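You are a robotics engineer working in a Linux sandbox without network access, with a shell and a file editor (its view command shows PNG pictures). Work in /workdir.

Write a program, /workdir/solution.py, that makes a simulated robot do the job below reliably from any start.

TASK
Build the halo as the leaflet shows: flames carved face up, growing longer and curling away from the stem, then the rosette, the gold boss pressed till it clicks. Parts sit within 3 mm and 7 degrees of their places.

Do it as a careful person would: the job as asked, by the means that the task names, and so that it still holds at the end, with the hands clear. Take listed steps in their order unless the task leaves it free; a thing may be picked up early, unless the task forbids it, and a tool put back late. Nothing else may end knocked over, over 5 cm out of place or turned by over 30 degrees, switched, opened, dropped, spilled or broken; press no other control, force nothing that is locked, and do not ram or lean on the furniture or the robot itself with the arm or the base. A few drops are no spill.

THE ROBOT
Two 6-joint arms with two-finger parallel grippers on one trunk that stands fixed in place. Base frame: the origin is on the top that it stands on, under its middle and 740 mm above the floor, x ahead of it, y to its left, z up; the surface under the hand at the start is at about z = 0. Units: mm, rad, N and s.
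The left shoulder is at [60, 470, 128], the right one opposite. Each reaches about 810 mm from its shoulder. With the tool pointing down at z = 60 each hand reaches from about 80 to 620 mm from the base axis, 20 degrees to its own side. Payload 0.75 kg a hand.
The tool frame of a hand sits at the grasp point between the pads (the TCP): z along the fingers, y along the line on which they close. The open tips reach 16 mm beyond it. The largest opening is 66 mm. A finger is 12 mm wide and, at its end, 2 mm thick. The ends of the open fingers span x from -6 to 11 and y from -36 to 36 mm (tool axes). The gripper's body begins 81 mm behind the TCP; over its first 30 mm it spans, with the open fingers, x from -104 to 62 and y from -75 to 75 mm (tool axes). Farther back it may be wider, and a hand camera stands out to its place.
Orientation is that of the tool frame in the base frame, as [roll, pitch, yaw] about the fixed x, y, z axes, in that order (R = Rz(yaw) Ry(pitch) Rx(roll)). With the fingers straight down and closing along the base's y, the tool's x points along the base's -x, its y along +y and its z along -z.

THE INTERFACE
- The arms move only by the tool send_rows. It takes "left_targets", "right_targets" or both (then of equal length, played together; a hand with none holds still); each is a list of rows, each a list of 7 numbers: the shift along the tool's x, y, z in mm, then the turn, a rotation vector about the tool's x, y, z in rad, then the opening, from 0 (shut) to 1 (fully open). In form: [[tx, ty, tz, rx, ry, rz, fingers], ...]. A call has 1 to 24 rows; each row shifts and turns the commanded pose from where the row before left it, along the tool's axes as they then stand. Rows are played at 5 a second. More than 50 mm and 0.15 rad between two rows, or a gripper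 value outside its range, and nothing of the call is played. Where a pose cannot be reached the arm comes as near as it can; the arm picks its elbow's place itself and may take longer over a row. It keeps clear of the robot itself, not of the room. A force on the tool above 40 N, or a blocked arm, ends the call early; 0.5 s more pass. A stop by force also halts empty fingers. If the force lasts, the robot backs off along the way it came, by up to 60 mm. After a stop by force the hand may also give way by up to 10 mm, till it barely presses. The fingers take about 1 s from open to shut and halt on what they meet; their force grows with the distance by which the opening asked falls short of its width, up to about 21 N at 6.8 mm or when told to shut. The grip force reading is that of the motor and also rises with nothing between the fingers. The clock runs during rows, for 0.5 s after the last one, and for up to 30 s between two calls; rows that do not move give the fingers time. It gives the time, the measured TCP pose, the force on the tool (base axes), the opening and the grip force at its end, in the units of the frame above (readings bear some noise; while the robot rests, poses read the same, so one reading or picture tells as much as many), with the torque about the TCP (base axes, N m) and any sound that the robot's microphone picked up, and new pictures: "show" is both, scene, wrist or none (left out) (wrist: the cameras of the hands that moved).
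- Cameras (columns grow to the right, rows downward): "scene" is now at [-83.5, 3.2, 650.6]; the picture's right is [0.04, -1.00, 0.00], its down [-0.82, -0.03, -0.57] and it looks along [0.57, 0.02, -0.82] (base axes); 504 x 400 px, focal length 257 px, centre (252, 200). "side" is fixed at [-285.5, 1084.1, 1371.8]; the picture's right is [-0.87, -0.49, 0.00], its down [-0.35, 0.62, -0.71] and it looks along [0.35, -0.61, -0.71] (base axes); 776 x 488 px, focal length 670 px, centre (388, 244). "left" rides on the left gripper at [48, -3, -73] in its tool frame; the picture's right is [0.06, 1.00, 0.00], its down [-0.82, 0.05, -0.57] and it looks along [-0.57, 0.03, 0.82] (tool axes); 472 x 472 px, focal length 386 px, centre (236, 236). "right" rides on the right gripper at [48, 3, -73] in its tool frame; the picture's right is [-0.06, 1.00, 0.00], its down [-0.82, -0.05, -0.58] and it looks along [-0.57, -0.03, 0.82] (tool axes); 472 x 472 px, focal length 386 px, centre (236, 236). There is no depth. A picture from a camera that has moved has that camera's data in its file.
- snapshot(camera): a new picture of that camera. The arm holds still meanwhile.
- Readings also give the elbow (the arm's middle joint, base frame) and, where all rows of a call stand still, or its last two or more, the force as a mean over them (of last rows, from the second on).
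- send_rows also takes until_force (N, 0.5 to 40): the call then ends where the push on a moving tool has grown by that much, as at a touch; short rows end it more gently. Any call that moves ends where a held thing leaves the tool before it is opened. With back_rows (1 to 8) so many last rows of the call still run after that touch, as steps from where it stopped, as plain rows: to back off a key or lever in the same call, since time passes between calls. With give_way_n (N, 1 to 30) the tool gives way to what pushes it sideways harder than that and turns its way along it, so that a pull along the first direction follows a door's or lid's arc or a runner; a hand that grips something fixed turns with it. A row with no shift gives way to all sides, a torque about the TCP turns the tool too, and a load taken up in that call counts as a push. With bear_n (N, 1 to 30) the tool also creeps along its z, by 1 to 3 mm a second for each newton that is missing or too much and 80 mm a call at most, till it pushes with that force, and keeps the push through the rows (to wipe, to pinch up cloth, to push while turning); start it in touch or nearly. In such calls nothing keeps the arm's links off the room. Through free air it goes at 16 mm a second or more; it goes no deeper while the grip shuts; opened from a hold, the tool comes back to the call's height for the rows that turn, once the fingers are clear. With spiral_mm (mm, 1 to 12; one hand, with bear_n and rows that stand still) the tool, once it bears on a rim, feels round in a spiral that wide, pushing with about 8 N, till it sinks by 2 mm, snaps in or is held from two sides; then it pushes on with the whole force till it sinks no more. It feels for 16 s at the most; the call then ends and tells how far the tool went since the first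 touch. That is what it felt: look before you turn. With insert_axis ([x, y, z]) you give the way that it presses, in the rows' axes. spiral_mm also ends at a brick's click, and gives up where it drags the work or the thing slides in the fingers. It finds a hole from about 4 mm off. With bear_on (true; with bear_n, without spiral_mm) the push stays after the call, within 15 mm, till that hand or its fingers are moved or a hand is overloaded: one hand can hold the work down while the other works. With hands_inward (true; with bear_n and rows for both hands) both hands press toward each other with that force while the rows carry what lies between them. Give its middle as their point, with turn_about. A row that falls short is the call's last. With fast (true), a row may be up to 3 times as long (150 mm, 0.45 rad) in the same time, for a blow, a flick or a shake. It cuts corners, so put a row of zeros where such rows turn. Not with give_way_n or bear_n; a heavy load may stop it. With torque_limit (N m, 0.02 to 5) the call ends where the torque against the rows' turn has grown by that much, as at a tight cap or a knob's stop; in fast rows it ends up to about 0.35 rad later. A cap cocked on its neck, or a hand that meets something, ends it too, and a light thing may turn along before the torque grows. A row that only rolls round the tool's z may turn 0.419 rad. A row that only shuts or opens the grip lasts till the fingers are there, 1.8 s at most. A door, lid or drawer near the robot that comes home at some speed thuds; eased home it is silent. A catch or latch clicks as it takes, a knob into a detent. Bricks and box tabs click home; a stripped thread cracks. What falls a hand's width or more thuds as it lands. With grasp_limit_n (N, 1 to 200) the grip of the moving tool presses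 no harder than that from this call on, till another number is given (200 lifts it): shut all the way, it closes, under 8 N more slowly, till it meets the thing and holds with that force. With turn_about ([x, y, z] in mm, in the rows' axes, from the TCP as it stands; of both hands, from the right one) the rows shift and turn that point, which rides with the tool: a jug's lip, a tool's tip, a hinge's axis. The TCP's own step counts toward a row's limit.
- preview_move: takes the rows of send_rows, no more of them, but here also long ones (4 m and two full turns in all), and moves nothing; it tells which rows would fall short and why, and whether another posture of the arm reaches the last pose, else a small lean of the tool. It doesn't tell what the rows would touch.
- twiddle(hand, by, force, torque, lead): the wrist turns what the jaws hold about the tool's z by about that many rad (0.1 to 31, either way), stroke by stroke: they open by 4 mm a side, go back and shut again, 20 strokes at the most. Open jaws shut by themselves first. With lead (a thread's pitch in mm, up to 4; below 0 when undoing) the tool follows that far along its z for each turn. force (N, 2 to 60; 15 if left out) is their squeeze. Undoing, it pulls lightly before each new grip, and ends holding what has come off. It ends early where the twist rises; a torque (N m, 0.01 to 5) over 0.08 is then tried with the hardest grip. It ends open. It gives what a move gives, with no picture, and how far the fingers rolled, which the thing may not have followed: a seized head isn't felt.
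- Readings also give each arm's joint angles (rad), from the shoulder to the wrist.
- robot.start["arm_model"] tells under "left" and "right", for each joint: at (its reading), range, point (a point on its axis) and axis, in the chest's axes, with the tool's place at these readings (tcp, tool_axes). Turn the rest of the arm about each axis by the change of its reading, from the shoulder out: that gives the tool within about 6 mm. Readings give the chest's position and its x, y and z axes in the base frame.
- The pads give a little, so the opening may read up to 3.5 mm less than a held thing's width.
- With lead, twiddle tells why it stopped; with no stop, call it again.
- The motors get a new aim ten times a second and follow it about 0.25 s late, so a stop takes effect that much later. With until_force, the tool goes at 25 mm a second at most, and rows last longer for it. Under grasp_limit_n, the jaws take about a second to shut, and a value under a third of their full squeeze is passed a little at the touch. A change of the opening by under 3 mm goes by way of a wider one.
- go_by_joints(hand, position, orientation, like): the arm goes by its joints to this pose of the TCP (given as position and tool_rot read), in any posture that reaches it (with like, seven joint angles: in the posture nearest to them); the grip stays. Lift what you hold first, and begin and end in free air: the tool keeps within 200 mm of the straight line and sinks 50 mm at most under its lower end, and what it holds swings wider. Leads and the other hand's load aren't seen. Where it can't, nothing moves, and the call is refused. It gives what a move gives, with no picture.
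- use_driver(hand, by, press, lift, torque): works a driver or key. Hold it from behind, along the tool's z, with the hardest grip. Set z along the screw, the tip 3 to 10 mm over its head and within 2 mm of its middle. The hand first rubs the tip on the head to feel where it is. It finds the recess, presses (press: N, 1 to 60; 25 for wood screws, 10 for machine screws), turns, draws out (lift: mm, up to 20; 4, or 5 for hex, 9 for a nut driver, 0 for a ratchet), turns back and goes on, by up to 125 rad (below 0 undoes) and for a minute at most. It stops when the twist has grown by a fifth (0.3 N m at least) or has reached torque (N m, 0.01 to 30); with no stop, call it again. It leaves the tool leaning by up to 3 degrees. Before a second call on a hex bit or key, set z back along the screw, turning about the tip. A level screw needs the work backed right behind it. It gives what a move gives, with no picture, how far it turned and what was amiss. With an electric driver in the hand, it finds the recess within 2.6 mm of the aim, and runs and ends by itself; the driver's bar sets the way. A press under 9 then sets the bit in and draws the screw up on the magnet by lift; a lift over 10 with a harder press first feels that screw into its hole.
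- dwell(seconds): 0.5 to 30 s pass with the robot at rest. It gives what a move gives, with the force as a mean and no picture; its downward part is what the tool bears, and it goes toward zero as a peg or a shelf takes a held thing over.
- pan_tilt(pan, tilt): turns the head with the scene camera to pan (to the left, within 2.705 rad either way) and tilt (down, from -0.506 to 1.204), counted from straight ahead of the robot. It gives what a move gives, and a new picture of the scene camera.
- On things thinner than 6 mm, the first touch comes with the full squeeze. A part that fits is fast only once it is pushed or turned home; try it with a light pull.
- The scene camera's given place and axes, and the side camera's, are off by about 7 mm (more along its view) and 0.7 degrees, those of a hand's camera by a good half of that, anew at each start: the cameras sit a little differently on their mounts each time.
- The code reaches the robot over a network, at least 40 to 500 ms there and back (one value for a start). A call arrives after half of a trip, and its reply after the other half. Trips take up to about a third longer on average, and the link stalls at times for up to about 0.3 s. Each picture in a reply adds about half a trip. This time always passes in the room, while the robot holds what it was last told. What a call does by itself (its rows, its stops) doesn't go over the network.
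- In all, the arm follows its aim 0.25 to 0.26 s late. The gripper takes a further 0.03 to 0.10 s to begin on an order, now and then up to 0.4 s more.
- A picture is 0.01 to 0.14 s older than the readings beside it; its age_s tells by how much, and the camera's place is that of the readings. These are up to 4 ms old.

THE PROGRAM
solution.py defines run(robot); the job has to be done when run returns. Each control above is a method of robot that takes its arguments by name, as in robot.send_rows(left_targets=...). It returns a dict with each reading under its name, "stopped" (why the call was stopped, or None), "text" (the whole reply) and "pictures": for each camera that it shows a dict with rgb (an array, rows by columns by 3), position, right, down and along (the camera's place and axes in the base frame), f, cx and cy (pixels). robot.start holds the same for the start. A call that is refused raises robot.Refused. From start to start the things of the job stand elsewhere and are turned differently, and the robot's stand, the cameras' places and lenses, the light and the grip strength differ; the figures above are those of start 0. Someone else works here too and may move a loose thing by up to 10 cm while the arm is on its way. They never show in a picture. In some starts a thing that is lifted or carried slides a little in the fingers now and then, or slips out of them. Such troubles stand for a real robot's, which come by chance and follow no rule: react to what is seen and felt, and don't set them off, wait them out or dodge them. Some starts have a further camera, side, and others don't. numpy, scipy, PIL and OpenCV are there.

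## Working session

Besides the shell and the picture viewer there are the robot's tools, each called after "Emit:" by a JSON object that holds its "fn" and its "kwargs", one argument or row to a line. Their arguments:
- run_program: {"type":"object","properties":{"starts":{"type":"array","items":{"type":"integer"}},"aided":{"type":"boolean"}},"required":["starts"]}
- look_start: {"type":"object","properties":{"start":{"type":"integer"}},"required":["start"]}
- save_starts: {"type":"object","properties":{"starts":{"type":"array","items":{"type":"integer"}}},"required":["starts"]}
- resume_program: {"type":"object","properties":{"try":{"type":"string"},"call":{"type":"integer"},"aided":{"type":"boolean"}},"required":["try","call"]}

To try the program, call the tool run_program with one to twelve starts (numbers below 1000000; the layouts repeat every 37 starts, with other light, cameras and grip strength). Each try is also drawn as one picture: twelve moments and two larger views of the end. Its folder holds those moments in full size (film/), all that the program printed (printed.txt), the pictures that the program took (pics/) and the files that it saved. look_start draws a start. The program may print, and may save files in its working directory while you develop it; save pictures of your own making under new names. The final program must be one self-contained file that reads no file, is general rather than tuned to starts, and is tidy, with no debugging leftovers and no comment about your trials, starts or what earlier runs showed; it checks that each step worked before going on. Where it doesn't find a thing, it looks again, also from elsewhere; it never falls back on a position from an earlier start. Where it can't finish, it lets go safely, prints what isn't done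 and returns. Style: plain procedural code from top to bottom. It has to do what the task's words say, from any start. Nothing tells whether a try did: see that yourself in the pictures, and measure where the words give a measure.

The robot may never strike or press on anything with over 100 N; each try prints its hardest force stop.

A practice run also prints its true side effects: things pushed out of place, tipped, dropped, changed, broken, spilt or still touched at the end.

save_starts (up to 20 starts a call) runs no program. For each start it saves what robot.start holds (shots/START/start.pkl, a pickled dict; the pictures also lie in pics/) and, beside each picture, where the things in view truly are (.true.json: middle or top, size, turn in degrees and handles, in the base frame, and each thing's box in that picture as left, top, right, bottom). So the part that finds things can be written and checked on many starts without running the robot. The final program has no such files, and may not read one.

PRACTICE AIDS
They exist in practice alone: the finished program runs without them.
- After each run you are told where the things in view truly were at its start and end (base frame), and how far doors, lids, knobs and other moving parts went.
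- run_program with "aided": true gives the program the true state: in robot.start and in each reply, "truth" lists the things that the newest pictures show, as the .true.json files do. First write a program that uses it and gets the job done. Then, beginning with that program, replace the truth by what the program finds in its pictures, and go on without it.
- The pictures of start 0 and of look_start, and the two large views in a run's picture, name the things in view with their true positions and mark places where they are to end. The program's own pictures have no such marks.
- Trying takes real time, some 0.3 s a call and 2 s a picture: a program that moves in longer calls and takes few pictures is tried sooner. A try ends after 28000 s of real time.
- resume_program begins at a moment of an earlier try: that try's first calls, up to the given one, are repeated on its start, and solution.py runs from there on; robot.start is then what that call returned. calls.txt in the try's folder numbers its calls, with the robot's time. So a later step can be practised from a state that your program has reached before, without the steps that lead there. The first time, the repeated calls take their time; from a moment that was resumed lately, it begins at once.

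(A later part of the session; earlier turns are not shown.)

View /workdir/v/a.png

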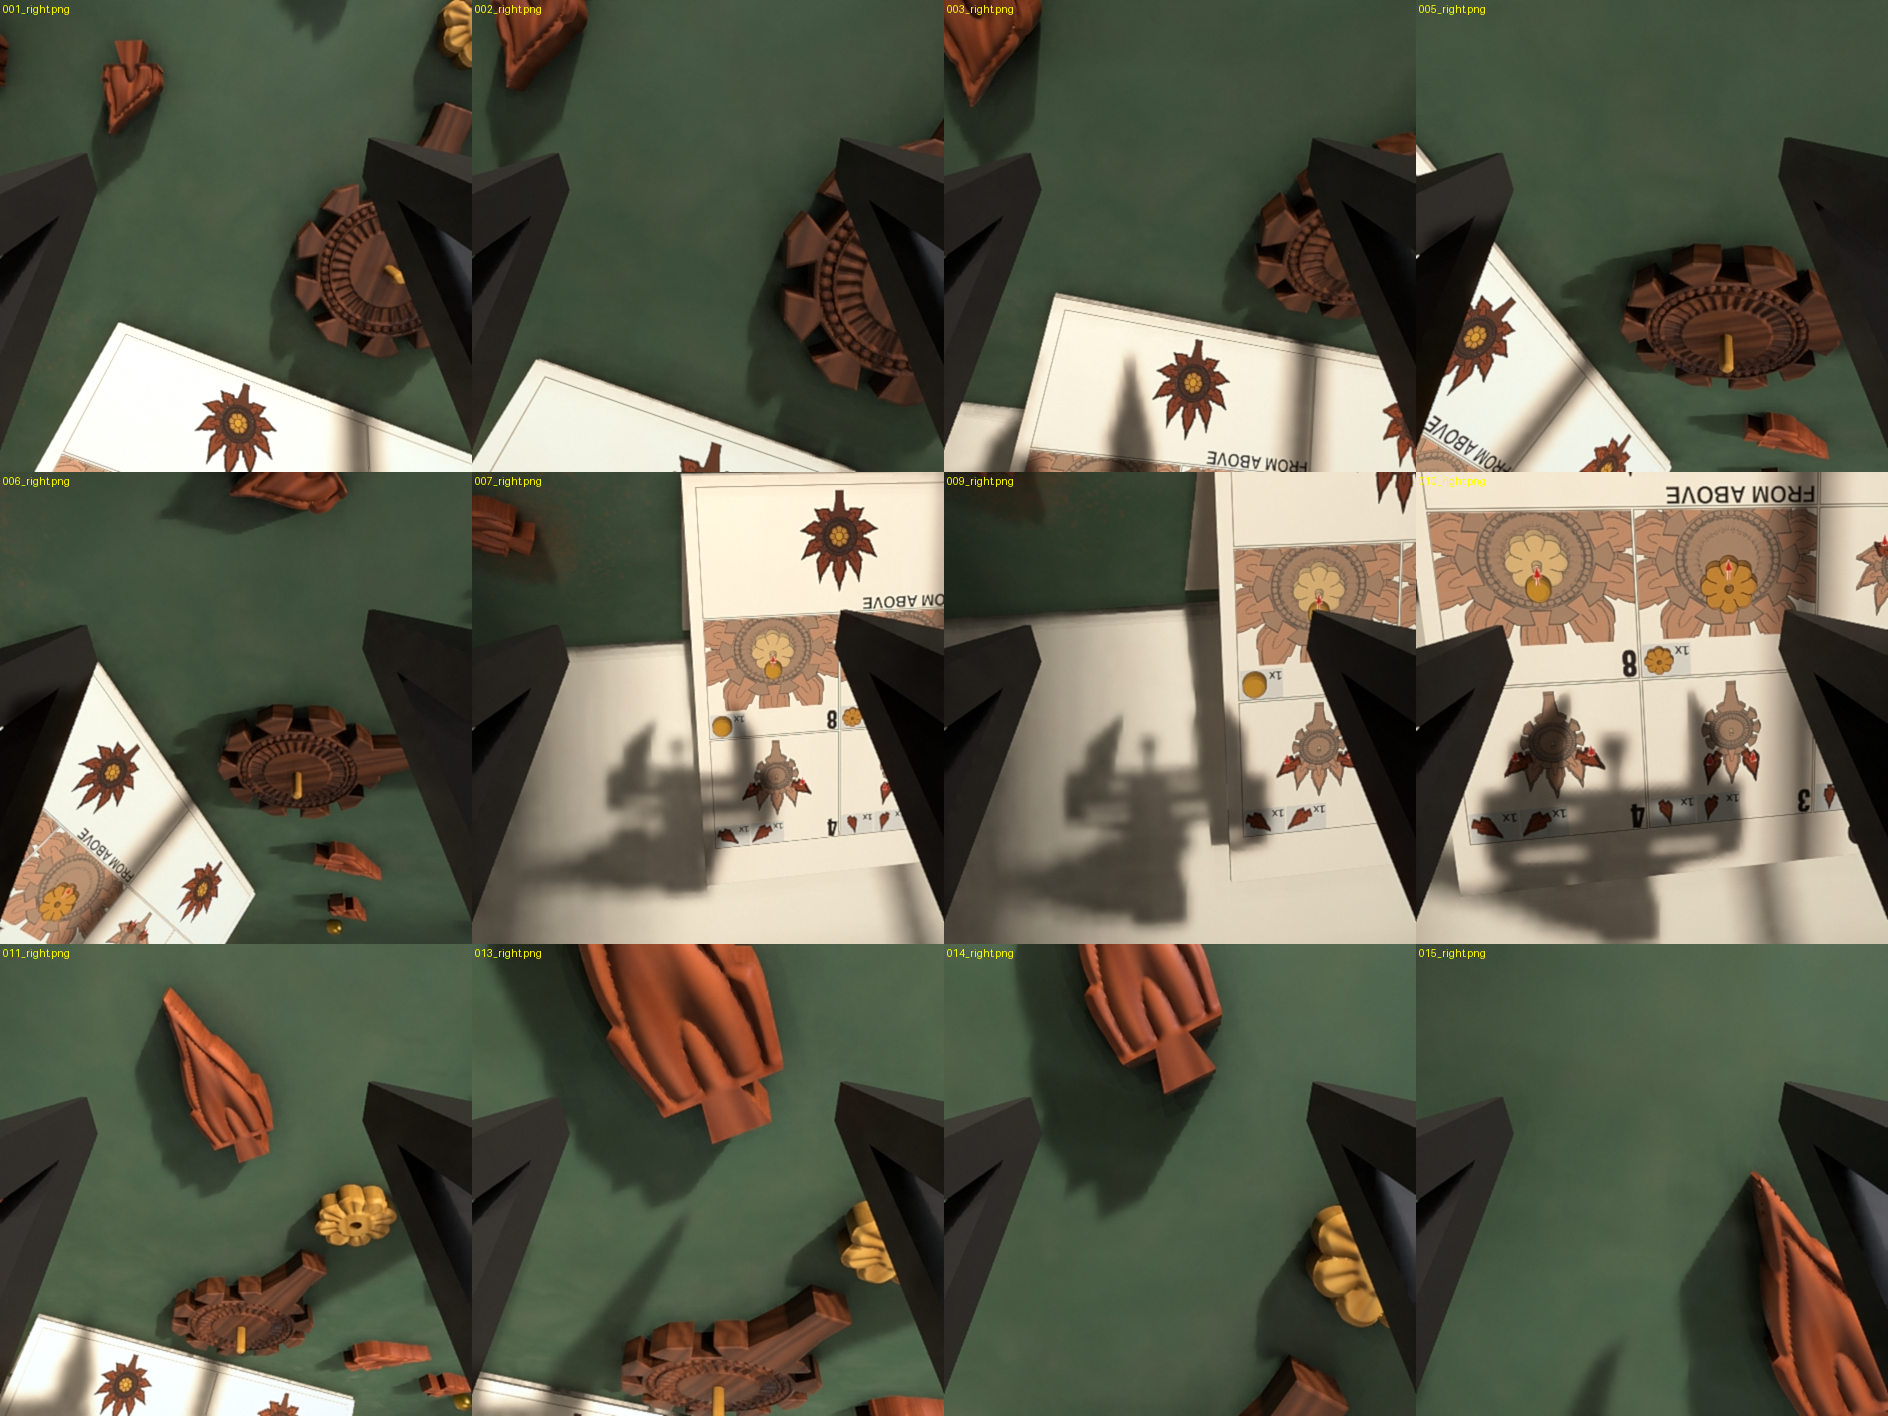

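View /workdir/v/b.png

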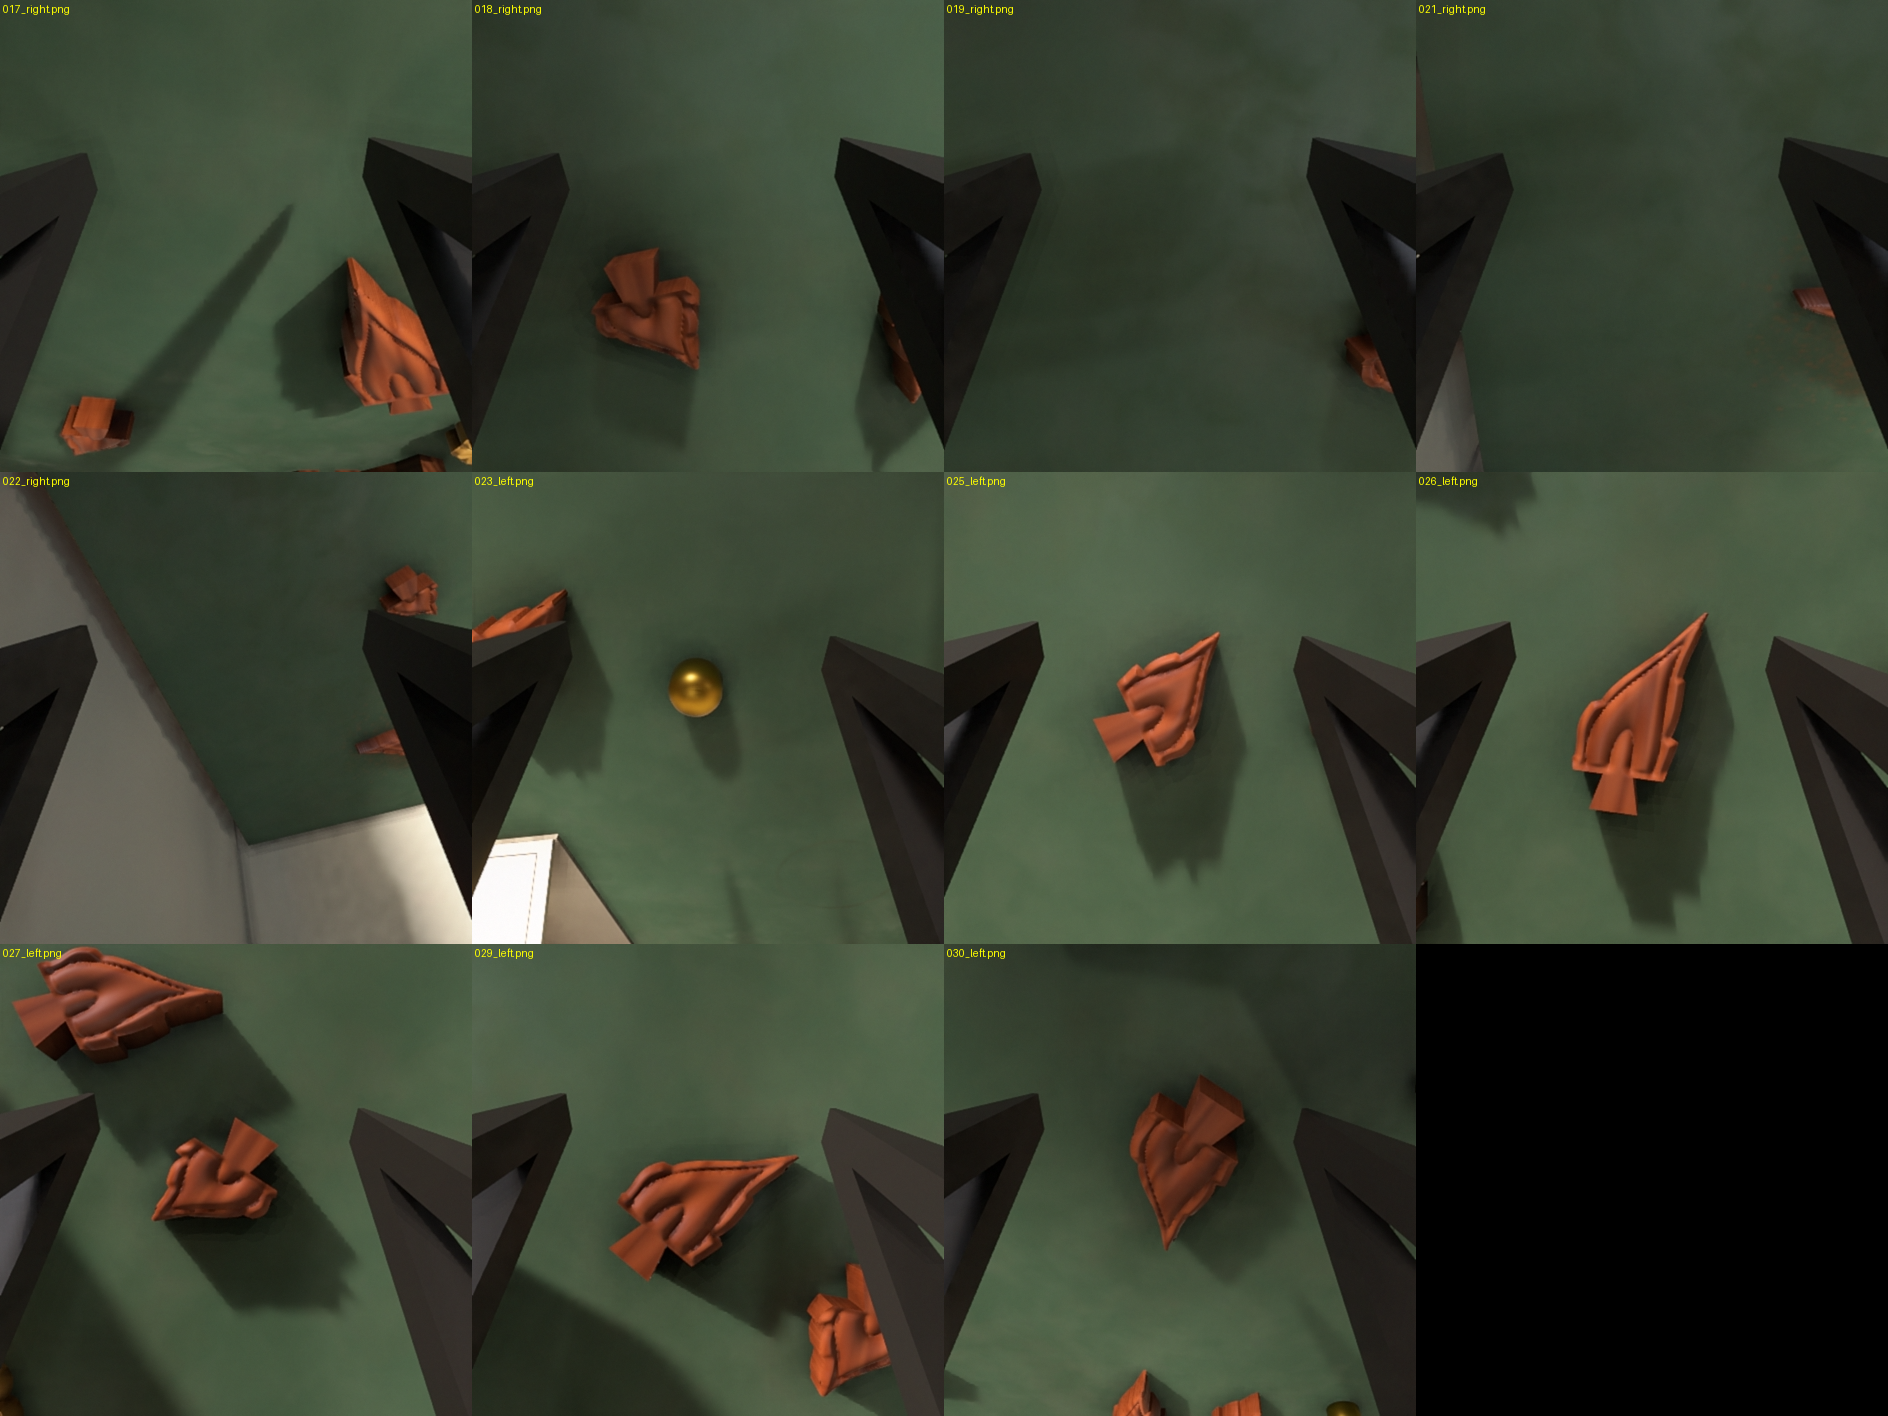

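```bash
cd /workdir; cat > kin0.py <<'E'
import pickle, numpy as np
from scipy.spatial.transform import Rotation as Rot
np.set_printoptions(precision=2,suppress=True,linewidth=150)
log=pickle.load(open('runs/003_start0/log.pkl','rb'))
st=pickle.load(open('shots/0/start.pkl','rb'))
def fk(m,q):
    p=np.array(m['tcp'],float);R=np.array(m['tool_axes']).T
    for i in range(6,-1,-1):
        a=np.array(m['axis'][i]);
        if not a.any(): continue
        Q=Rot.from_rotvec(a/np.linalg.norm(a)*(q[i]-m['at'][i])).as_matrix();c=np.array(m['point'][i])
        p=c+Q@(p-c);R=Q@R
    return p+st['chest position'],R
for r in log:
    h='left' if 'left' in r['pictures'] else 'right'
    p,R=fk(st['arm_model'][h],r[h+'_joint angles'])
    Rm=Rot.from_euler('xyz',r[h+'_tool_rot']).as_matrix()
    pic=r['pictures'][h]
    C=np.array([pic['right'],pic['down'],pic['along']]).T
    print(h,p-r[h+'_position'],np.degrees(Rot.from_matrix(R@Rm.T).as_rotvec()),Rm.T@(pic['position']-np.array(r[h+'_position'])),np.degrees(Rot.from_matrix(Rm.T@C).as_rotvec()),pic['f'])
print(log[0].keys()); print(log[0]['truth'][:2])
for s in range(0,37,3):
    st=pickle.load(open(f'shots/{s}/start.pkl','rb'))
    o=[]
    for h in('left','right'):
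        pic=st['pictures'][h];Rm=Rot.from_euler('xyz',st[h+'_tool_rot']).as_matrix()
        C=np.array([pic['right'],pic['down'],pic['along']]).T
        o+=[Rm.T@(pic['position']-np.array(st[h+'_position'])),np.degrees(Rot.from_matrix(Rm.T@C).as_rotvec()),pic['f'],pic['rgb'].shape]
    sc=st['pictures']['scene']
    print(s,*o,sc['position'],sc['f'],sc['rgb'].shape,st['chest position'],st['arm_model']['left']['point'][1],st['left_opening'],list(st['pictures']))
E
python3 kin0.py
```

```text
right [ 0.18 -0.35  0.49] [ 0.03 -0.04 -0.07] [ 47.74   1.53 -72.89] [-26.84 -28.47  90.17] 386.5
right [0.03 0.07 0.25] [ 0.03 -0.08 -0.09] [ 47.97   1.74 -73.06] [-26.87 -28.49  90.25] 386.5
right [-0.5   0.37 -0.38] [-0.04  0.03 -0.02] [ 47.77   1.66 -72.79] [-26.84 -28.61  90.22] 386.5
right [-0.27  0.61  0.41] [ 0.03 -0.07 -0.02] [ 48.54   2.45 -73.16] [-26.82 -28.59  90.26] 386.5
right [-0.19  0.46 -0.05] [-0.03 -0.04  0.07] [ 48.67   2.55 -72.82] [-26.85 -28.48  90.18] 386.5
right [-0.24  0.04 -0.74] [-0.04  0.04 -0.  ] [ 47.79   1.74 -72.49] [-26.82 -28.56  90.18] 386.5
right [-0.49  0.65 -0.12] [ 0.05 -0.07  0.12] [ 47.95   1.7  -72.97] [-26.93 -28.49  90.21] 386.5
right [0.03 0.   0.05] [-0.03 -0.01 -0.07] [ 47.63   1.68 -72.63] [-26.8  -28.54  90.23] 386.5
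right [-0.14 -0.48 -0.05] [-0.05 -0.03 -0.04] [ 48.16   1.7  -72.89] [-26.88 -28.58  90.17] 386.5
right [-0.1   0.4  -0.15] [-0.01 -0.02 -0.06] [ 48.11   1.85 -72.69] [-26.81 -28.53  90.2 ] 386.5
right [-0.03 -0.04  0.21] [-0.   -0.06 -0.02] [ 47.9    2.11 -72.5 ] [-26.78 -28.52  90.2 ] 386.5
right [-0.45 -0.21 -0.04] [-0.02  0.02 -0.01] [ 47.86   1.97 -72.53] [-26.86 -28.52  90.17] 386.5
right [-0.36  0.06  0.06] [-0.07  0.07  0.04] [ 48.22   1.93 -72.88] [-26.86 -28.46  90.21] 386.5
right [-0.06  0.15  0.14] [ 0.   -0.04  0.07] [ 47.5    1.58 -72.8 ] [-26.89 -28.55  90.24] 386.5
right [-0.62  0.03  0.1 ] [ 0.02  0.02 -0.13] [ 47.84   1.84 -72.84] [-26.88 -28.44  90.29] 386.5
right [-0.43 -0.05 -0.39] [0.   0.09 0.05] [ 47.42   2.11 -72.99] [-26.86 -28.46  90.19] 386.5
right [-0.01  0.2  -0.12] [ 0.07  0.02 -0.03] [ 47.27   1.89 -72.78] [-26.84 -28.49  90.2 ] 386.5
left [-0.58  0.14 -0.21] [ 0.09  0.08 -0.12] [ 47.79  -3.54 -72.35] [-28.08 -26.45  83.69] 386.5
left [ 0.06 -0.13  0.65] [ 0.01 -0.08  0.04] [ 47.01  -3.52 -72.34] [-28.08 -26.39  83.67] 386.5
left [-0.02 -0.24  0.32] [-0.03 -0.09  0.03] [ 47.1   -3.56 -72.06] [-28.08 -26.44  83.61] 386.5
left [-0.63  0.07  0.13] [0.01 0.07 0.02] [ 46.84  -3.16 -72.35] [-28.   -26.43  83.64] 386.5
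left [-0.5  -0.18  0.45] [-0.11 -0.05 -0.12] [ 46.74  -3.55 -72.17] [-28.12 -26.49  83.64] 386.5
left [-0.36 -0.04  0.1 ] [-0.07  0.04  0.05] [ 47.46  -3.25 -71.96] [-28.06 -26.49  83.61] 386.5
dict_keys(['stopped', 'text', 'time', 'left_position', 'left_tool_rot', 'left_wrist_force', 'left_torque', 'left_opening', 'left_grip_force', 'left_joint angles', 'left_elbow', 'right_position', 'right_tool_rot', 'right_wrist_force', 'right_torque', 'right_opening', 'right_grip_force', 'right_joint angles', 'right_elbow', 'right hand out of reach, approached as far as the arm can', "right joints allow a turn about the tool's z of", 'chest position', 'chest axes', 'head pan, tilt', 'truth', 'pictures'])
[{'name': 'halo disc', 'centre': [376.0, -36.0, 19.0], 'size': [137.0, 182.0, 38.0], 'yaw': -89.0, 'tilt': 0, 'foot_top_z': [0.0, 38.0]}, {'name': 'crown flame', 'centre': [186.0, -173.0, 8.0], 'size': [94.0, 40.0, 16.0], 'yaw': -125.0, 'tilt': 0, 'foot_top_z': [0.0, 16.0]}]
0 [ 47.81  -3.5  -71.73] [-28.03 -26.4   83.71] 386.5 (472, 472, 3) [ 47.7    1.89 -73.08] [-26.86 -28.59  90.18] 386.5 (472, 472, 3) [-83.5   3.2 650.6] 256.9 (400, 504, 3) [-0.2, 0.1, 128.1] [60.0, 470.0, 0.0] 66.1 ['scene', 'right', 'left', 'side']
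3 [ 47.47  -2.46 -72.03] [-28.19 -26.37  83.56] 386.5 (472, 472, 3) [ 48.08   3.65 -72.41] [-27.01 -28.5   90.12] 386.5 (472, 472, 3) [-88.1   0.4 645.5] 199.9 (400, 504, 3) [0.1, 0.2, 128.0] [60.0, 470.0, 0.0] 65.9 ['scene', 'right', 'left', 'side']
6 [ 47.58  -3.54 -72.33] [-28.02 -26.39  83.56] 386.5 (472, 472, 3) [ 47.2    2.66 -72.49] [-26.87 -28.49  90.14] 386.5 (472, 472, 3) [-93.    1.6 641. ] 256.7 (400, 504, 3) [-0.1, 0.1, 128.2] [60.0, 470.0, 0.0] 66.4 ['scene', 'right', 'left', 'side']
9 [ 47.91  -3.31 -71.64] [-28.14 -26.44  83.49] 386.5 (472, 472, 3) [ 48.33   1.79 -73.13] [-26.9  -28.59  90.16] 386.5 (472, 472, 3) [-92.4  -7.8 642. ] 192.1 (400, 504, 3) [-0.1, 0.1, 128.0] [60.0, 470.0, 0.0] 65.8 ['scene', 'right', 'left', 'side']
12 [ 47.38  -3.44 -71.93] [-28.04 -26.48  83.57] 386.5 (472, 472, 3) [ 46.9    2.69 -72.91] [-26.84 -28.62  90.22] 386.5 (472, 472, 3) [-95.6  -7.6 639.2] 213.8 (400, 504, 3) [0.0, 0.0, 128.0] [60.0, 470.0, 0.0] 65.8 ['scene', 'right', 'left', 'side']
15 [ 47.29  -3.14 -72.23] [-28.07 -26.45  83.59] 386.5 (472, 472, 3) [ 47.04   2.75 -72.72] [-27.04 -28.5   90.2 ] 386.5 (472, 472, 3) [-91.8  -1.6 642.1] 249.6 (400, 504, 3) [-0.1, 0.1, 127.9] [60.0, 470.0, 0.0] 66.1 ['scene', 'right', 'left', 'side']
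18 [ 47.86  -3.51 -72.23] [-28.14 -26.36  83.63] 386.5 (472, 472, 3) [ 47.33   1.89 -73.04] [-26.82 -28.54  90.21] 386.5 (472, 472, 3) [-98.6  -2.6 636.4] 243.8 (400, 504, 3) [0.1, -0.1, 128.1] [60.0, 470.0, 0.0] 65.8 ['scene', 'right', 'left', 'side']
21 [ 47.89  -3.17 -72.09] [-28.1  -26.42  83.78] 386.5 (472, 472, 3) [ 47.9    1.52 -72.58] [-26.95 -28.56  90.25] 386.5 (472, 472, 3) [-96.5  -7.4 638.4] 248.5 (400, 504, 3) [-0.1, -0.0, 128.2] [60.0, 470.0, 0.0] 65.9 ['scene', 'right', 'left', 'side']
24 [ 48.21  -2.93 -71.93] [-28.11 -26.48  83.58] 386.5 (472, 472, 3) [ 48.82   2.31 -72.73] [-26.85 -28.57  90.11] 386.5 (472, 472, 3) [-95.1  -4.6 639.3] 253.0 (400, 504, 3) [-0.1, -0.2, 127.9] [60.0, 470.0, 0.0] 66.0 ['scene', 'right', 'left', 'side']
27 [ 47.72  -2.41 -72.14] [-28.04 -26.44  83.61] 386.5 (472, 472, 3) [ 48.5    3.67 -73.14] [-26.78 -28.57  90.16] 386.5 (472, 472, 3) [-97.   -6.1 637.8] 244.3 (400, 504, 3) [-0.0, -0.3, 127.9] [60.0, 470.0, 0.0] 66.0 ['scene', 'right', 'left', 'side']
30 [ 48.1   -3.45 -72.14] [-28.13 -26.47  83.63] 386.5 (472, 472, 3) [ 47.97   1.8  -72.74] [-26.84 -28.59  90.17] 386.5 (472, 472, 3) [-103.1  -14.9  634.6] 189.9 (400, 504, 3) [0.1, 0.0, 127.9] [60.0, 470.0, 0.0] 66.1 ['scene', 'right', 'left', 'side']
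33 [ 47.31  -2.5  -71.95] [-28.2  -26.4   83.62] 386.5 (472, 472, 3) [ 47.87   4.14 -73.05] [-26.9  -28.57  90.2 ] 386.5 (472, 472, 3) [-95.5  -7.7 639.2] 187.8 (400, 504, 3) [-0.0, 0.0, 128.0] [60.0, 470.0, 0.0] 65.9 ['scene', 'right', 'left', 'side']
36 [ 47.21  -2.99 -71.98] [-28.07 -26.38  83.69] 386.5 (472, 472, 3) [ 46.77   3.18 -72.97] [-26.87 -28.53  90.3 ] 386.5 (472, 472, 3) [-77.9  -3.2 657.8] 199.4 (400, 504, 3) [-0.1, 0.0, 127.8] [60.0, 470.0, 0.0] 66.2 ['scene', 'right', 'left', 'side']
```

```bash
cd /workdir; cat > lib0.py <<'E'
import numpy as np, pickle
from scipy.spatial.transform import Rotation as Rot
np.set_printoptions(precision=2,suppress=True,linewidth=170)
SH={'left':np.array([60.,470,128]),'right':np.array([60.,-470,128])}
def rv2m(v): return Rot.from_rotvec(v).as_matrix()
def m2rv(R): return Rot.from_matrix(R).as_rotvec()
def Rz(a): return rv2m([0,0,a])
def Ry(a): return rv2m([0,a,0])
def wrap(a): return (a+np.pi)%(2*np.pi)-np.pi
DOWN=np.diag([-1.,1,-1])
def pose(r,h):
    return np.array(r[h+'_position'],float), Rot.from_euler('xyz',r[h+'_tool_rot']).as_matrix()
def down(yaw,tilt=0):
    return Rz(yaw)@DOWN@Ry(tilt)
def ik(h,p,R):
    w=p-199.7*R[:,2]-SH[h]
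    az=np.arctan2(w[1],w[0]); r=np.hypot(w[0],w[1]); d=np.hypot(r,w[2])
    a,b=305.9,300.
    c=(d*d-a*a-b*b)/(2*a*b)
    if abs(c)>1: return None
    e=np.arccos(c)
    up=np.arctan2(r,w[2])-np.arctan2(b*np.sin(e),a+b*np.cos(e))
    M=(Rz(az)@Ry(up+e)).T@R
    q5=np.arccos(np.clip(M[2,2],-1,1)); q4=np.arctan2(M[1,2],M[0,2]); q6=np.arctan2(M[2,1],-M[2,0])
    return np.array([az,up-0.1974,e+0.1974,q4,q5,q6])
LO=np.array([-3.05,-1.815,0.35,-1.5,0.15,-3.054]);HI=np.array([3.05,1.2217,3.1,1.5,2.199,3.054])
def margin(h,p,R):
    q=ik(h,p,R)
    if q is None: return -1
    return min((q-LO).min(),(HI-q).min())
def cyl(h,p,R):
    d=p-SH[h]; az=np.arctan2(d[1],d[0])
    Q=Rz(-az)@R@DOWN
    z=Q[:,2]; ax=np.cross([0,0,1],z); s=np.linalg.norm(ax)
    lean=ax/s*np.arctan2(s,z[2]) if s>1e-9 else np.zeros(3)
    Y=rv2m(-lean)@Q
    roll=np.arctan2(Y[1,0],Y[0,0])
    q=ik(h,p,R)
    if q is not None: roll=-q[5]+wrap(roll+q[5])
    return np.array([np.hypot(d[0],d[1]),az,p[2],lean[0],lean[1],roll])
def uncyl(h,c):
    p=np.array([SH[h][0]+c[0]*np.cos(c[1]),SH[h][1]+c[0]*np.sin(c[1]),c[2]])
    return p,Rz(c[1])@rv2m([c[3],c[4],0])@Rz(c[5])@DOWN
class Bot:
    def __init__(s,robot):
        s.robot=robot; s.last=robot.start; s.cmd={h:pose(s.last,h) for h in SH}; s.g={h:1. for h in SH}; s.log=[]
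    def send(s,h,poses,g=None,show='none',still=2,tag='',**kw):
        if g is not None: s.g[h]=g
        p0,R0=s.cmd[h]; rows=[]
        for p,R in poses:
            rows.append([float(x) for x in list(R0.T@(p-p0))+list(m2rv(R0.T@R))+[s.g[h]]]); p0,R0=p,R
        rows+=[[0]*6+[s.g[h]]]*still
        while rows:
            r=s.robot.send_rows(**{h+'_targets':rows[:24]},show=show if len(rows)<=24 else 'none',**kw); rows=rows[24:]
            if r['stopped'] or 'out of reach' in r['text']:
                print('STOP',r['stopped'],[l for l in r['text'].split('\n') if 'reach' in l]); p0,R0=pose(r,h); break
        s.cmd[h]=(p0,R0); s.last=r
        r['hand']=h; r['cmd']=(p0,R0); r['tag']=tag; s.log.append(r)
        pm,Rm=pose(r,h)
        print(len(s.log)-1,tag,h,p0.round(1),'err',(pm-p0).round(1),np.degrees(m2rv(Rm@R0.T)).round(2),r[h+'_wrist_force'],r[h+'_opening'],r['time'])
        return r
    def go(s,h,p,R,step=35,**kw):
        p=np.array(p,float)
        c0=cyl(h,*s.cmd[h]);c1=cyl(h,p,R); d=c1-c0
        n=int(max(1,np.ceil(np.linalg.norm([d[0],d[1]*max(c0[0],c1[0]),d[2]])/step),np.ceil((abs(d[1]+d[5])+np.hypot(d[3],d[4]))/0.135)))
        return s.send(h,[uncyl(h,c0+d*(i+1)/n) for i in range(n)],**kw)
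    def lookpose(s,c,yaw,d,tilt,ray=-0.57):
        R=down(yaw,tilt)
        along=R@np.array([ray,0,np.sqrt(1-ray*ray)]); cam=np.array(c,float)-along*d
        return cam-R@np.array([48,0,-73.]),R
    def save(s): pickle.dump(s.log,open('log.pkl','wb'))
E
python3 - <<'E'
import sys; sys.path.insert(0,'/workdir')
from lib0 import *
log=pickle.load(open('/workdir/runs/003_start0/log.pkl','rb'))
for r in log[::3]:
    h=[k for k in r['pictures'] if k in SH][0]
    print(h,ik(h,*pose(r,h)),r[h+'_joint angles'],cyl(h,*pose(r,h)))
E
cat > exp1.py <<'E'
def run(robot):
    b=Bot(robot)
    def T(n):
        for t in b.last.get('truth',[]): known[t['name']]=t
        return known[n]
    known={}
    d=T('halo disc'); a=np.radians(d['yaw'])
    c=np.array(d['centre'][:2])+22.5*np.array([-np.sin(a),np.cos(a)])
    def shots(h,name,c,specs):
        for yaw,dist,tilt,ray in specs:
            az=np.arctan2(c[1]-SH[h][1],c[0]-SH[h][0])
            p,R=b.lookpose([c[0],c[1],16],az+yaw,dist,tilt,ray)
            if margin(h,p,R)<0.06 or p[2]<60 or np.hypot(*(p-120*R[:,2])[:2])<150:
                print('skip',name,yaw,dist,tilt);continue
            b.go(h,p,R,show='wrist',tag=name)
    shots('right','disc',c,[(0,260,0.3,-0.4),(0,190,0.3,-0.4),(0,200,0,-.4),(1.2,220,0.3,-0.4),(1.6,220,0.5,-0.4),(2.4,200,0.45,-0.4),(2.8,200,0.6,-0.57),(2.8,140,0.6,-0.57),(2.8,260,0.45,-0.4),(-1.2,220,0.3,-0.4),(-1.6,170,0.3,-0.4),(-2.4,200,0.45,-0.4),(0,140,0,-0.57),(0,140,-0.35,-0.57)])
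    for k in range(3):
        for yaw in (0,2.6):
            e=c+60*np.array([np.cos(k-1.5),np.sin(k-1.5)])
            shots('right','slot',e,[(yaw,125,0.4,-0.45)])
    S=[(0,140,0.3,-0.45),(0.0,150,0,-0.57),(1.5,135,0.45,-0.45),(2.8,135,0.55,-0.5),(-1.5,135,0.2,-0.57)]
    for n in ['left short flame','right tiny flame','right long flame','lotus rosette','crown flame']:
        shots('right',n,T(n)['centre'],S)
    b.go('right',[330,-430,230],down(0))
    for n in ['left long flame','right medium flame','left tiny flame','left medium flame','gold boss','right short flame']:
        shots('left',n,T(n)['centre'],S)
    b.go('left',[330,300,120],down(0),show='wrist',tag='fingers')
    for g in (0.8,0.6,0.4,0.2,0):
        b.send('left',[],g=g,still=4,show='wrist',tag='fingers')
    b.save()
E
cat lib0.py exp1.py > solution.py
```

```text
right [0.75 0.68 0.69 0.11 2.19 0.37] [0.745, 0.682, 0.0, 0.686, 0.106, 2.19, 0.374] [448.66   0.78 201.5    0.1    0.41  -0.37]
right [ 0.74  0.2   1.78 -0.11  1.02 -0.54] [0.744, 0.202, 0.0, 1.775, -0.113, 1.025, -0.538] [422.57   0.7   94.3   -0.09  -0.15   0.64]
right [ 0.62  0.02  1.73 -0.36  0.86  0.65] [0.618, 0.016, 0.0, 1.735, -0.36, 0.86, 0.653] [465.49   0.5  210.8   -0.22  -0.58  -0.38]
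right [ 1.22  0.11  2.11 -0.22  0.85  0.74] [1.225, 0.117, 0.0, 2.103, -0.218, 0.85, 0.737] [350.9    1.13  41.5   -0.15  -0.1   -0.51]
right [ 1.33 -0.23  2.58 -0.26  0.73  0.89] [1.326, -0.23, 0.0, 2.581, -0.253, 0.737, 0.881] [219.36   1.17  26.3   -0.16  -0.1   -0.54]
right [-0.04  0.31  1.64 -0.03  1.31 -0.26] [-0.044, 0.316, 0.0, 1.634, -0.033, 1.314, -0.262] [404.51  -0.06  85.9   -0.03   0.12   0.29]
left [-0.51  0.68  1.19 -0.05  1.87 -0.11] [0.513, 0.677, 0.0, 1.187, 0.052, 1.873, 0.112] [409.46  -0.54  72.2   -0.07   0.59   0.14]
left [-1.3   0.57  1.43 -0.05  1.77 -0.1 ] [1.302, 0.567, 0.0, 1.429, 0.045, 1.768, 0.101] [368.27  -1.33  62.9   -0.06   0.62   0.13]
```

Emit:
{"fn": "run_program", "kwargs": {
  "starts": [30],
  "aided": true
}}

```text
start 30: the program ran to its end; ended at 238 s after 74 calls; force stops 0; side effects: none; picture: runs/004_start30/film.png
truly, at the start (base frame, mm): halo disc middle [221.0, -49.0, 19.0], turned -77.0 degrees; crown flame middle [346.0, -435.0, 8.0], turned -28.0 degrees; left long flame middle [276.0, 296.0, 8.0], turned -107.0 degrees; right long flame middle [333.0, -258.0, 8.0], turned -68.0 degrees; left medium flame middle [233.0, 81.0, 8.0], turned 179.0 degrees; right medium flame middle [355.0, 149.0, 8.0], turned 32.0 degrees; left short flame middle [208.0, -196.0, 8.0], turned -95.0 degrees; right short flame middle [58.0, 197.0, 8.0], turned -42.0 degrees; left tiny flame middle [433.0, 14.0, 8.0], turned 30.0 degrees; right tiny flame middle [394.0, -137.0, 8.0], turned -125.0 degrees; lotus rosette middle [428.0, -294.0, 7.0], turned 90.0 degrees; gold boss middle [183.0, 138.0, 9.0], turned -7.0 degrees; lantern roof middle [365.0, 545.0, 32.0], turned -90.0 degrees; bud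 finial middle [240.0, 450.0, 21.0], turned -90.0 degrees; battery candle middle [240.0, 650.0, 31.0], turned -90.0 degrees; lantern base middle [335.0, 790.0, 20.0], turned -90.0 degrees
truly, at the end (base frame, mm): halo disc middle [221.0, -49.0, 19.0], turned -77.0 degrees; crown flame middle [279.0, -456.0, 8.0], turned -19.0 degrees; left long flame middle [276.0, 296.0, 8.0], turned -107.0 degrees; right long flame middle [333.0, -258.0, 8.0], turned -68.0 degrees; left medium flame middle [233.0, 81.0, 8.0], turned 179.0 degrees; right medium flame middle [355.0, 149.0, 8.0], turned 32.0 degrees; left short flame middle [208.0, -196.0, 8.0], turned -95.0 degrees; right short flame middle [58.0, 197.0, 8.0], turned -42.0 degrees; left tiny flame middle [433.0, 14.0, 8.0], turned 30.0 degrees; right tiny flame middle [394.0, -137.0, 8.0], turned -125.0 degrees; lotus rosette middle [428.0, -294.0, 7.0], turned 90.0 degrees; gold boss middle [183.0, 138.0, 9.0], turned -7.0 degrees; bud finial middle [240.0, 450.0, 21.0], turned -90.0 degrees; lantern roof middle [365.0, 545.0, 32.0], turned -90.0 degrees; battery candle middle [240.0, 650.0, 31.0], turned -90.0 degrees; halo leaflet middle [619.0, -7.0, 133.0], turned -89.0 degrees
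] err [ 2.   3.9 -7.3] [ 1.23  0.17 -0.2 ] [7.4, -7.2, -3.0] 66.1 158.7
skip right medium flame -1.5 135 0.2
skip left tiny flame 0 140 0.3
41 left tiny flame left [409.3  43.   66.2] err [ 1.5  3.7 -2.3] [0.68 0.07 0.26] [-11.0, 13.1, -2.4] 66.1 165.7
skip left tiny flame 1.5 135 0.45
42 left tiny flame left [430.9  20.   63.6] err [ -0.8   2.6 -16.8] [ 1.95  0.5  -0.54] [10.7, -11.6, -2.9] 66.1 172.5
skip left tiny flame -1.5 135 0.2
43 left medium flame left [233.4  80.   70.1] err [ 2.3  1.  -5.6] [ 0.96 -0.32  0.23] [1.0, -0.8, -0.5] 66.1 180.1
44 left medium flame left [217.8 115.3  66.2] err [ 2.   2.  -7.9] [ 1.57 -0.15  0.03] [5.5, -10.4, -1.9] 66.1 181.8
45 left medium flame left [241.7  84.1  64.4] err [ 0.5  3.3 -3. ] [ 0.99 -0.67 -0.17] [-7.6, 8.5, 0.4] 66.1 185.9
46 left medium flame left [232.5  87.3  63.6] err [ 2.6  2.2 -8.3] [ 1.62 -0.15  0.16] [5.0, -8.8, -3.1] 66.1 190.1
skip left medium flame -1.5 135 0.2
47 gold boss left [183.4 137.   70.1] err [ 2.1  2.7 -2. ] [ 0.83 -0.42  0.55] [-2.5, 7.1, 0.9] 66.1 197.5
48 gold boss left [170.  173.2  66.2] err [ 2.3  1.7 -5. ] [ 1.52 -0.14  0.24] [2.4, -8.7, -0.9] 66.1 199.2
49 gold boss left [191.8 140.6  64.4] err [ 0.8  4.1 -2. ] [ 1.03 -0.83 -0.21] [-4.8, 6.8, 0.9] 66.1 203.6
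50 gold boss left [182.9 144.3  63.6] err [ 3.3  2.2 -4.7] [ 1.21 -0.41 -0.23] [4.8, -7.7, -1.9] 66.1 207.7
skip gold boss -1.5 135 0.2
51 right short flame left [ 58.  196.   70.1] err [ 3.9  3.8 -2.7] [ 0.92 -0.58  0.53] [0.0, 7.3, -1.0] 66.1 215.5
52 right short flame left [ 58.3 234.5  66.2] err [ 3.6  1.5 -3.3] [ 1.2  -0.79  0.14] [0.6, -7.9, -0.9] 66.1 217.2
53 right short flame left [ 67.2 196.3  64.4] err [ 2.3  4.2 -2.7] [ 0.73 -1.03 -0.06] [-2.2, 6.0, 0.1] 66.1 221.3
54 right short flame left [ 60.2 202.9  63.6] err [ 3.5  1.2 -3.4] [ 1.09 -0.85  0.06] [3.0, -6.2, -0.7] 66.1 225.5
skip right short flame -1.5 135 0.2
55 fingers left [330. 300. 120.] err [-1.2  1.1 -0.1] [0.32 0.12 0.21] [-6.5, 3.9, -2.4] 66.1 229.4
56 fingers left [330. 300. 120.] err [-0.7  1.5  0.1] [0.38 0.   0.09] [-3.1, 1.6, -1.3] 52.8 231.1
57 fingers left [330. 300. 120.] err [-0.4  1.7  0.4] [ 0.49 -0.11  0.09] [-3.3, 1.9, -0.9] 40.0 232.9
58 fingers left [330. 300. 120.] err [-0.1  1.9  0.5] [ 0.61 -0.17  0.21] [-0.7, 0.8, -0.7] 26.1 234.6
59 fingers left [330. 300. 120.] err [-0.7  1.8  0.7] [0.49 0.11 0.09] [-5.5, 3.4, -2.0] 13.1 236.3
60 fingers left [330. 300. 120.] err [-0.3  2.1  0.8] [0.61 0.   0.21] [-2.7, 2.6, 0.7] 0.0 238.0
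```

```bash
cd /workdir; cat > ml.py <<'E'
import sys,pickle,numpy as np
from PIL import Image, ImageDraw
def grid(ims,labels,out,cols=4,scale=1):
    ims=[Image.fromarray(np.asarray(i)) for i in ims]
    w=int(max(i.size[0] for i in ims)*scale);h=int(max(i.size[1] for i in ims)*scale)
    rows=(len(ims)+cols-1)//cols
    M=Image.new('RGB',(w*cols,h*rows))
    for k,(i,f) in enumerate(zip(ims,labels)):
        i=i.resize((int(i.size[0]*scale),int(i.size[1]*scale)),Image.BICUBIC)
        ImageDraw.Draw(i).text((3,3),str(f),fill='yellow')
        M.paste(i,((k%cols)*w,(k//cols)*h))
    M.save(out)
if __name__=='__main__':
    log=pickle.load(open(sys.argv[1]+'/log.pkl','rb'))
    idx=[i for i in eval(sys.argv[2]) if i<len(log) and log[i].get('hand') in log[i].get('pictures',{})]
    grid([log[i]['pictures'][log[i]['hand']]['rgb'] for i in idx],[f"{i} {log[i]['tag']}" for i in idx],'v/a.png',int(sys.argv[3]),float(sys.argv[4]))
E
python3 ml.py runs/004_start30 "range(20)" 5 0.85; grep -v skip runs/004_start30/printed.txt | head -40 | cut -c1-150
```

```text
0 disc right [241.1 -48.2 190.5] err [-0.4 -0.5 -1.7] [-0.3  -0.26  0.13] [-6.2, -12.9, -5.6] 66.1 3.2
1 disc right [244.2 -41.1 120.9] err [0.8 1.5 2.7] [ 0.02 -0.4   0.24] [1.1, 2.9, 4.1] 66.1 4.7
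2 disc right [230.3 -73.3 126.3] err [ 0.9  0.9 -8. ] [-1.3   0.02  0.14] [5.4, 12.9, 0.4] 66.1 6.4
3 disc right [243.1 -44.1 150.7] err [ 0.3 -1.4 -1.4] [-0.19 -0.22 -0.32] [-3.9, -12.8, -3.5] 66.1 9.9
4 disc right [218.2 -34.2 148.1] err [-0.   1.4 -9.5] [-1.26 -0.12 -0.38] [1.4, 15.1, 1.9] 66.1 12.1
5 disc right [225.5 -51.8 129.2] err [ 0.4  1.  -7.4] [-1.32 -0.16  0.04] [2.0, 10.2, -1.2] 66.1 15.0
6 disc right [244.9 -41.8 128.6] err [ 0.6  1.1 -6.9] [-1.16 -0.07 -0.49] [2.7, 11.3, -1.0] 66.1 17.1
7 disc right [244.6 -42.1  68.6] err [1.1 0.5 2.5] [-0.07 -0.42 -0.06] [-1.2, 0.0, 2.8] 66.1 18.6
8 disc right [228.3 -59.7 189.2] err [  0.1  -1.4 -11.9] [-1.59 -0.13  0.04] [0.5, 1.7, -6.8] 66.1 20.6
9 disc right [242.7 -43.9 150.7] err [ 0.1 -1.  -2. ] [-0.37 -0.39  0.29] [-7.0, -11.9, -4.4] 66.1 29.4
10 disc right [247.8 -46.2 101. ] err [ 0.6  0.5 -9.5] [-1.51  0.07  0.55] [7.8, 12.4, 0.4] 66.1 31.3
11 disc right [249.2 -62.  129.2] err [ 1.   0.  -7.2] [-1.17  0.06  0.45] [7.1, 9.8, -1.1] 66.1 34.2
12 left short flame right [ 208.5 -195.1   70.1] err [2.1 2.1 2. ] [ 0.46 -0.6  -0.31] [2.1, 2.2, 2.3] 66.1 40.6
13 left short flame right [ 190.2 -229.    66.2] err [ 0.9  0.6 -1.4] [-0.81 -0.06  0.01] [4.1, 6.4, -1.3] 66.1 42.3
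14 left short flame right [ 200.2 -191.1   64.4] err [ 1.1 -2.7 -0.5] [-0.18 -0.43 -0.3 ] [-0.9, -8.0, -0.3] 66.1 46.4
15 left short flame right [ 203.3 -200.2   63.6] err [ 1.5  1.1 -0.7] [-0.31 -0.43 -0.26] [2.1, 8.2, -1.1] 66.1 50.5
16 right tiny flame right [ 394.7 -136.3   70.1] err [-0.6 -0.5 -0.6] [-0.42 -0.09  0.27] [-11.3, -10.0, -1.3] 66.1 58.3
17 right tiny flame right [ 367.4 -163.5   66.2] err [-1.2  0.1 -6.8] [-0.91  0.79  0.1 ] [8.2, 10.0, -1.4] 66.1 60.0
18 right tiny flame right [ 388.  -130.    64.4] err [-1.  -1.5 -0.3] [-0.36  0.07 -0.27] [-6.7, -10.9, -0.6] 66.1 64.2
19 right tiny flame right [ 388.3 -139.7   63.6] err [-0.5  0.3 -6.4] [-1.04  0.52 -0.16] [6.4, 9.4, -2.8] 66.1 68.3
20 right long flame right [ 333.8 -257.4   70.1] err [-1.6  0.3  0.2] [-0.16 -0.12  0.14] [-6.3, -4.7, -0.6] 66.1 75.7
21 right long flame right [ 303.4 -281.    66.2] err [-0.3  1.2 -2.3] [-0.39  0.35  0.08] [8.4, 5.9, -1.6] 66.1 77.4
22 right long flame right [ 327.9 -250.3   64.4] err [-1.2 -2.1 -0.1] [-0.  -0.1 -0.4] [-3.8, -6.1, 0.2] 66.1 81.5
23 right long flame right [ 327.  -260.    63.6] err [ 0.   1.  -1.7] [-0.65  0.33 -0.35] [5.2, 4.9, -2.4] 66.1 85.7
24 lotus rosette right [ 428.9 -293.5   70.1] err [-1.3  0.2 -0. ] [0.08 0.04 0.  ] [-9.9, -5.1, -0.7] 66.1 93.3
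25 lotus rosette right [ 394.2 -310.2   66.2] err [-0.4  1.  -3.8] [-0.21  0.66  0.03] [10.2, 4.8, -1.6] 66.1 95.0
26 lotus rosette right [ 424.6 -285.4   64.4] err [-1.6 -0.8 -0.4] [ 0.17 -0.13 -0.34] [-8.2, -6.2, 0.3] 66.1 99.1
27 lotus rosette right [ 421.7 -294.7   63.6] err [-0.6  1.9 -3.6] [-0.24  0.61 -0.19] [7.5, 6.0, -2.6] 66.1 103.2
28 crown flame right [ 347.  -434.9   70.1] err [-1.8  2.3  0.5] [ 0.12 -0.27  0.31] [-7.0, -1.1, -0.3] 66.1 111.0
29 crown flame right [ 308.8 -439.6   66.2] err [ 1.2  2.1 -0.2] [0.12 0.71 0.05] [8.5, 0.8, -0.4] 66.1 112.7
30 crown flame right [ 345.5 -425.8   64.4] err [-2.1  0.4 -0.1] [ 0.29 -0.01 -0.52] [-6.1, -3.5, -1.2] 66.1 116.9
31 crown flame right [ 339.8 -433.6   63.6] err [1.1 2.5 0.4] [-0.15  0.15 -0.23] [7.3, 3.1, -0.3] 66.1 121.0
32  right [ 330. -430.  230.] err [-1.7  1.1 -1.2] [0.32 0.   0.61] [-5.3, -0.4, -5.4] 66.1 128.0
33 left long flame left [276.8 295.3  70.1] err [1.7 0.9 3.2] [ 0.09 -0.81  0.08] [0.3, -0.5, 3.3] 66.1 131.1
34 left long flame left [246.8 319.5  66.2] err [ 1.2  1.  -1.4] [ 0.72 -0.07 -0.14] [5.8, -5.1, -0.5] 66.1 132.9
35 left long flame left [282.3 302.7  64.4] err [-1.8  1.7 -0.3] [ 0.46 -0.68 -0.39] [-6.4, 1.9, -0.5] 66.1 137.0
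36 left long flame left [272.7 301.4  63.6] err [ 2.1  1.7 -1.2] [ 0.66 -0.09 -0.05] [7.8, -2.7, -0.1] 66.1 141.1
37 right medium flame left [355.7 148.2  70.1] err [ 0.5  3.4 -1.3] [ 0.49 -0.19  0.48] [-8.2, 9.3, -0.8] 66.1 148.7
38 right medium flame left [329.6 176.6  66.2] err [ 1.5  2.7 -7.6] [1.51 0.56 0.22] [8.6, -9.5, -1.6] 66.1 150.4
39 right medium flame left [362.2 154.7  64.4] err [-0.1  3.6 -1.7] [ 0.96 -0.33 -0.59] [-8.1, 5.5, 0.0] 66.1 154.5
```

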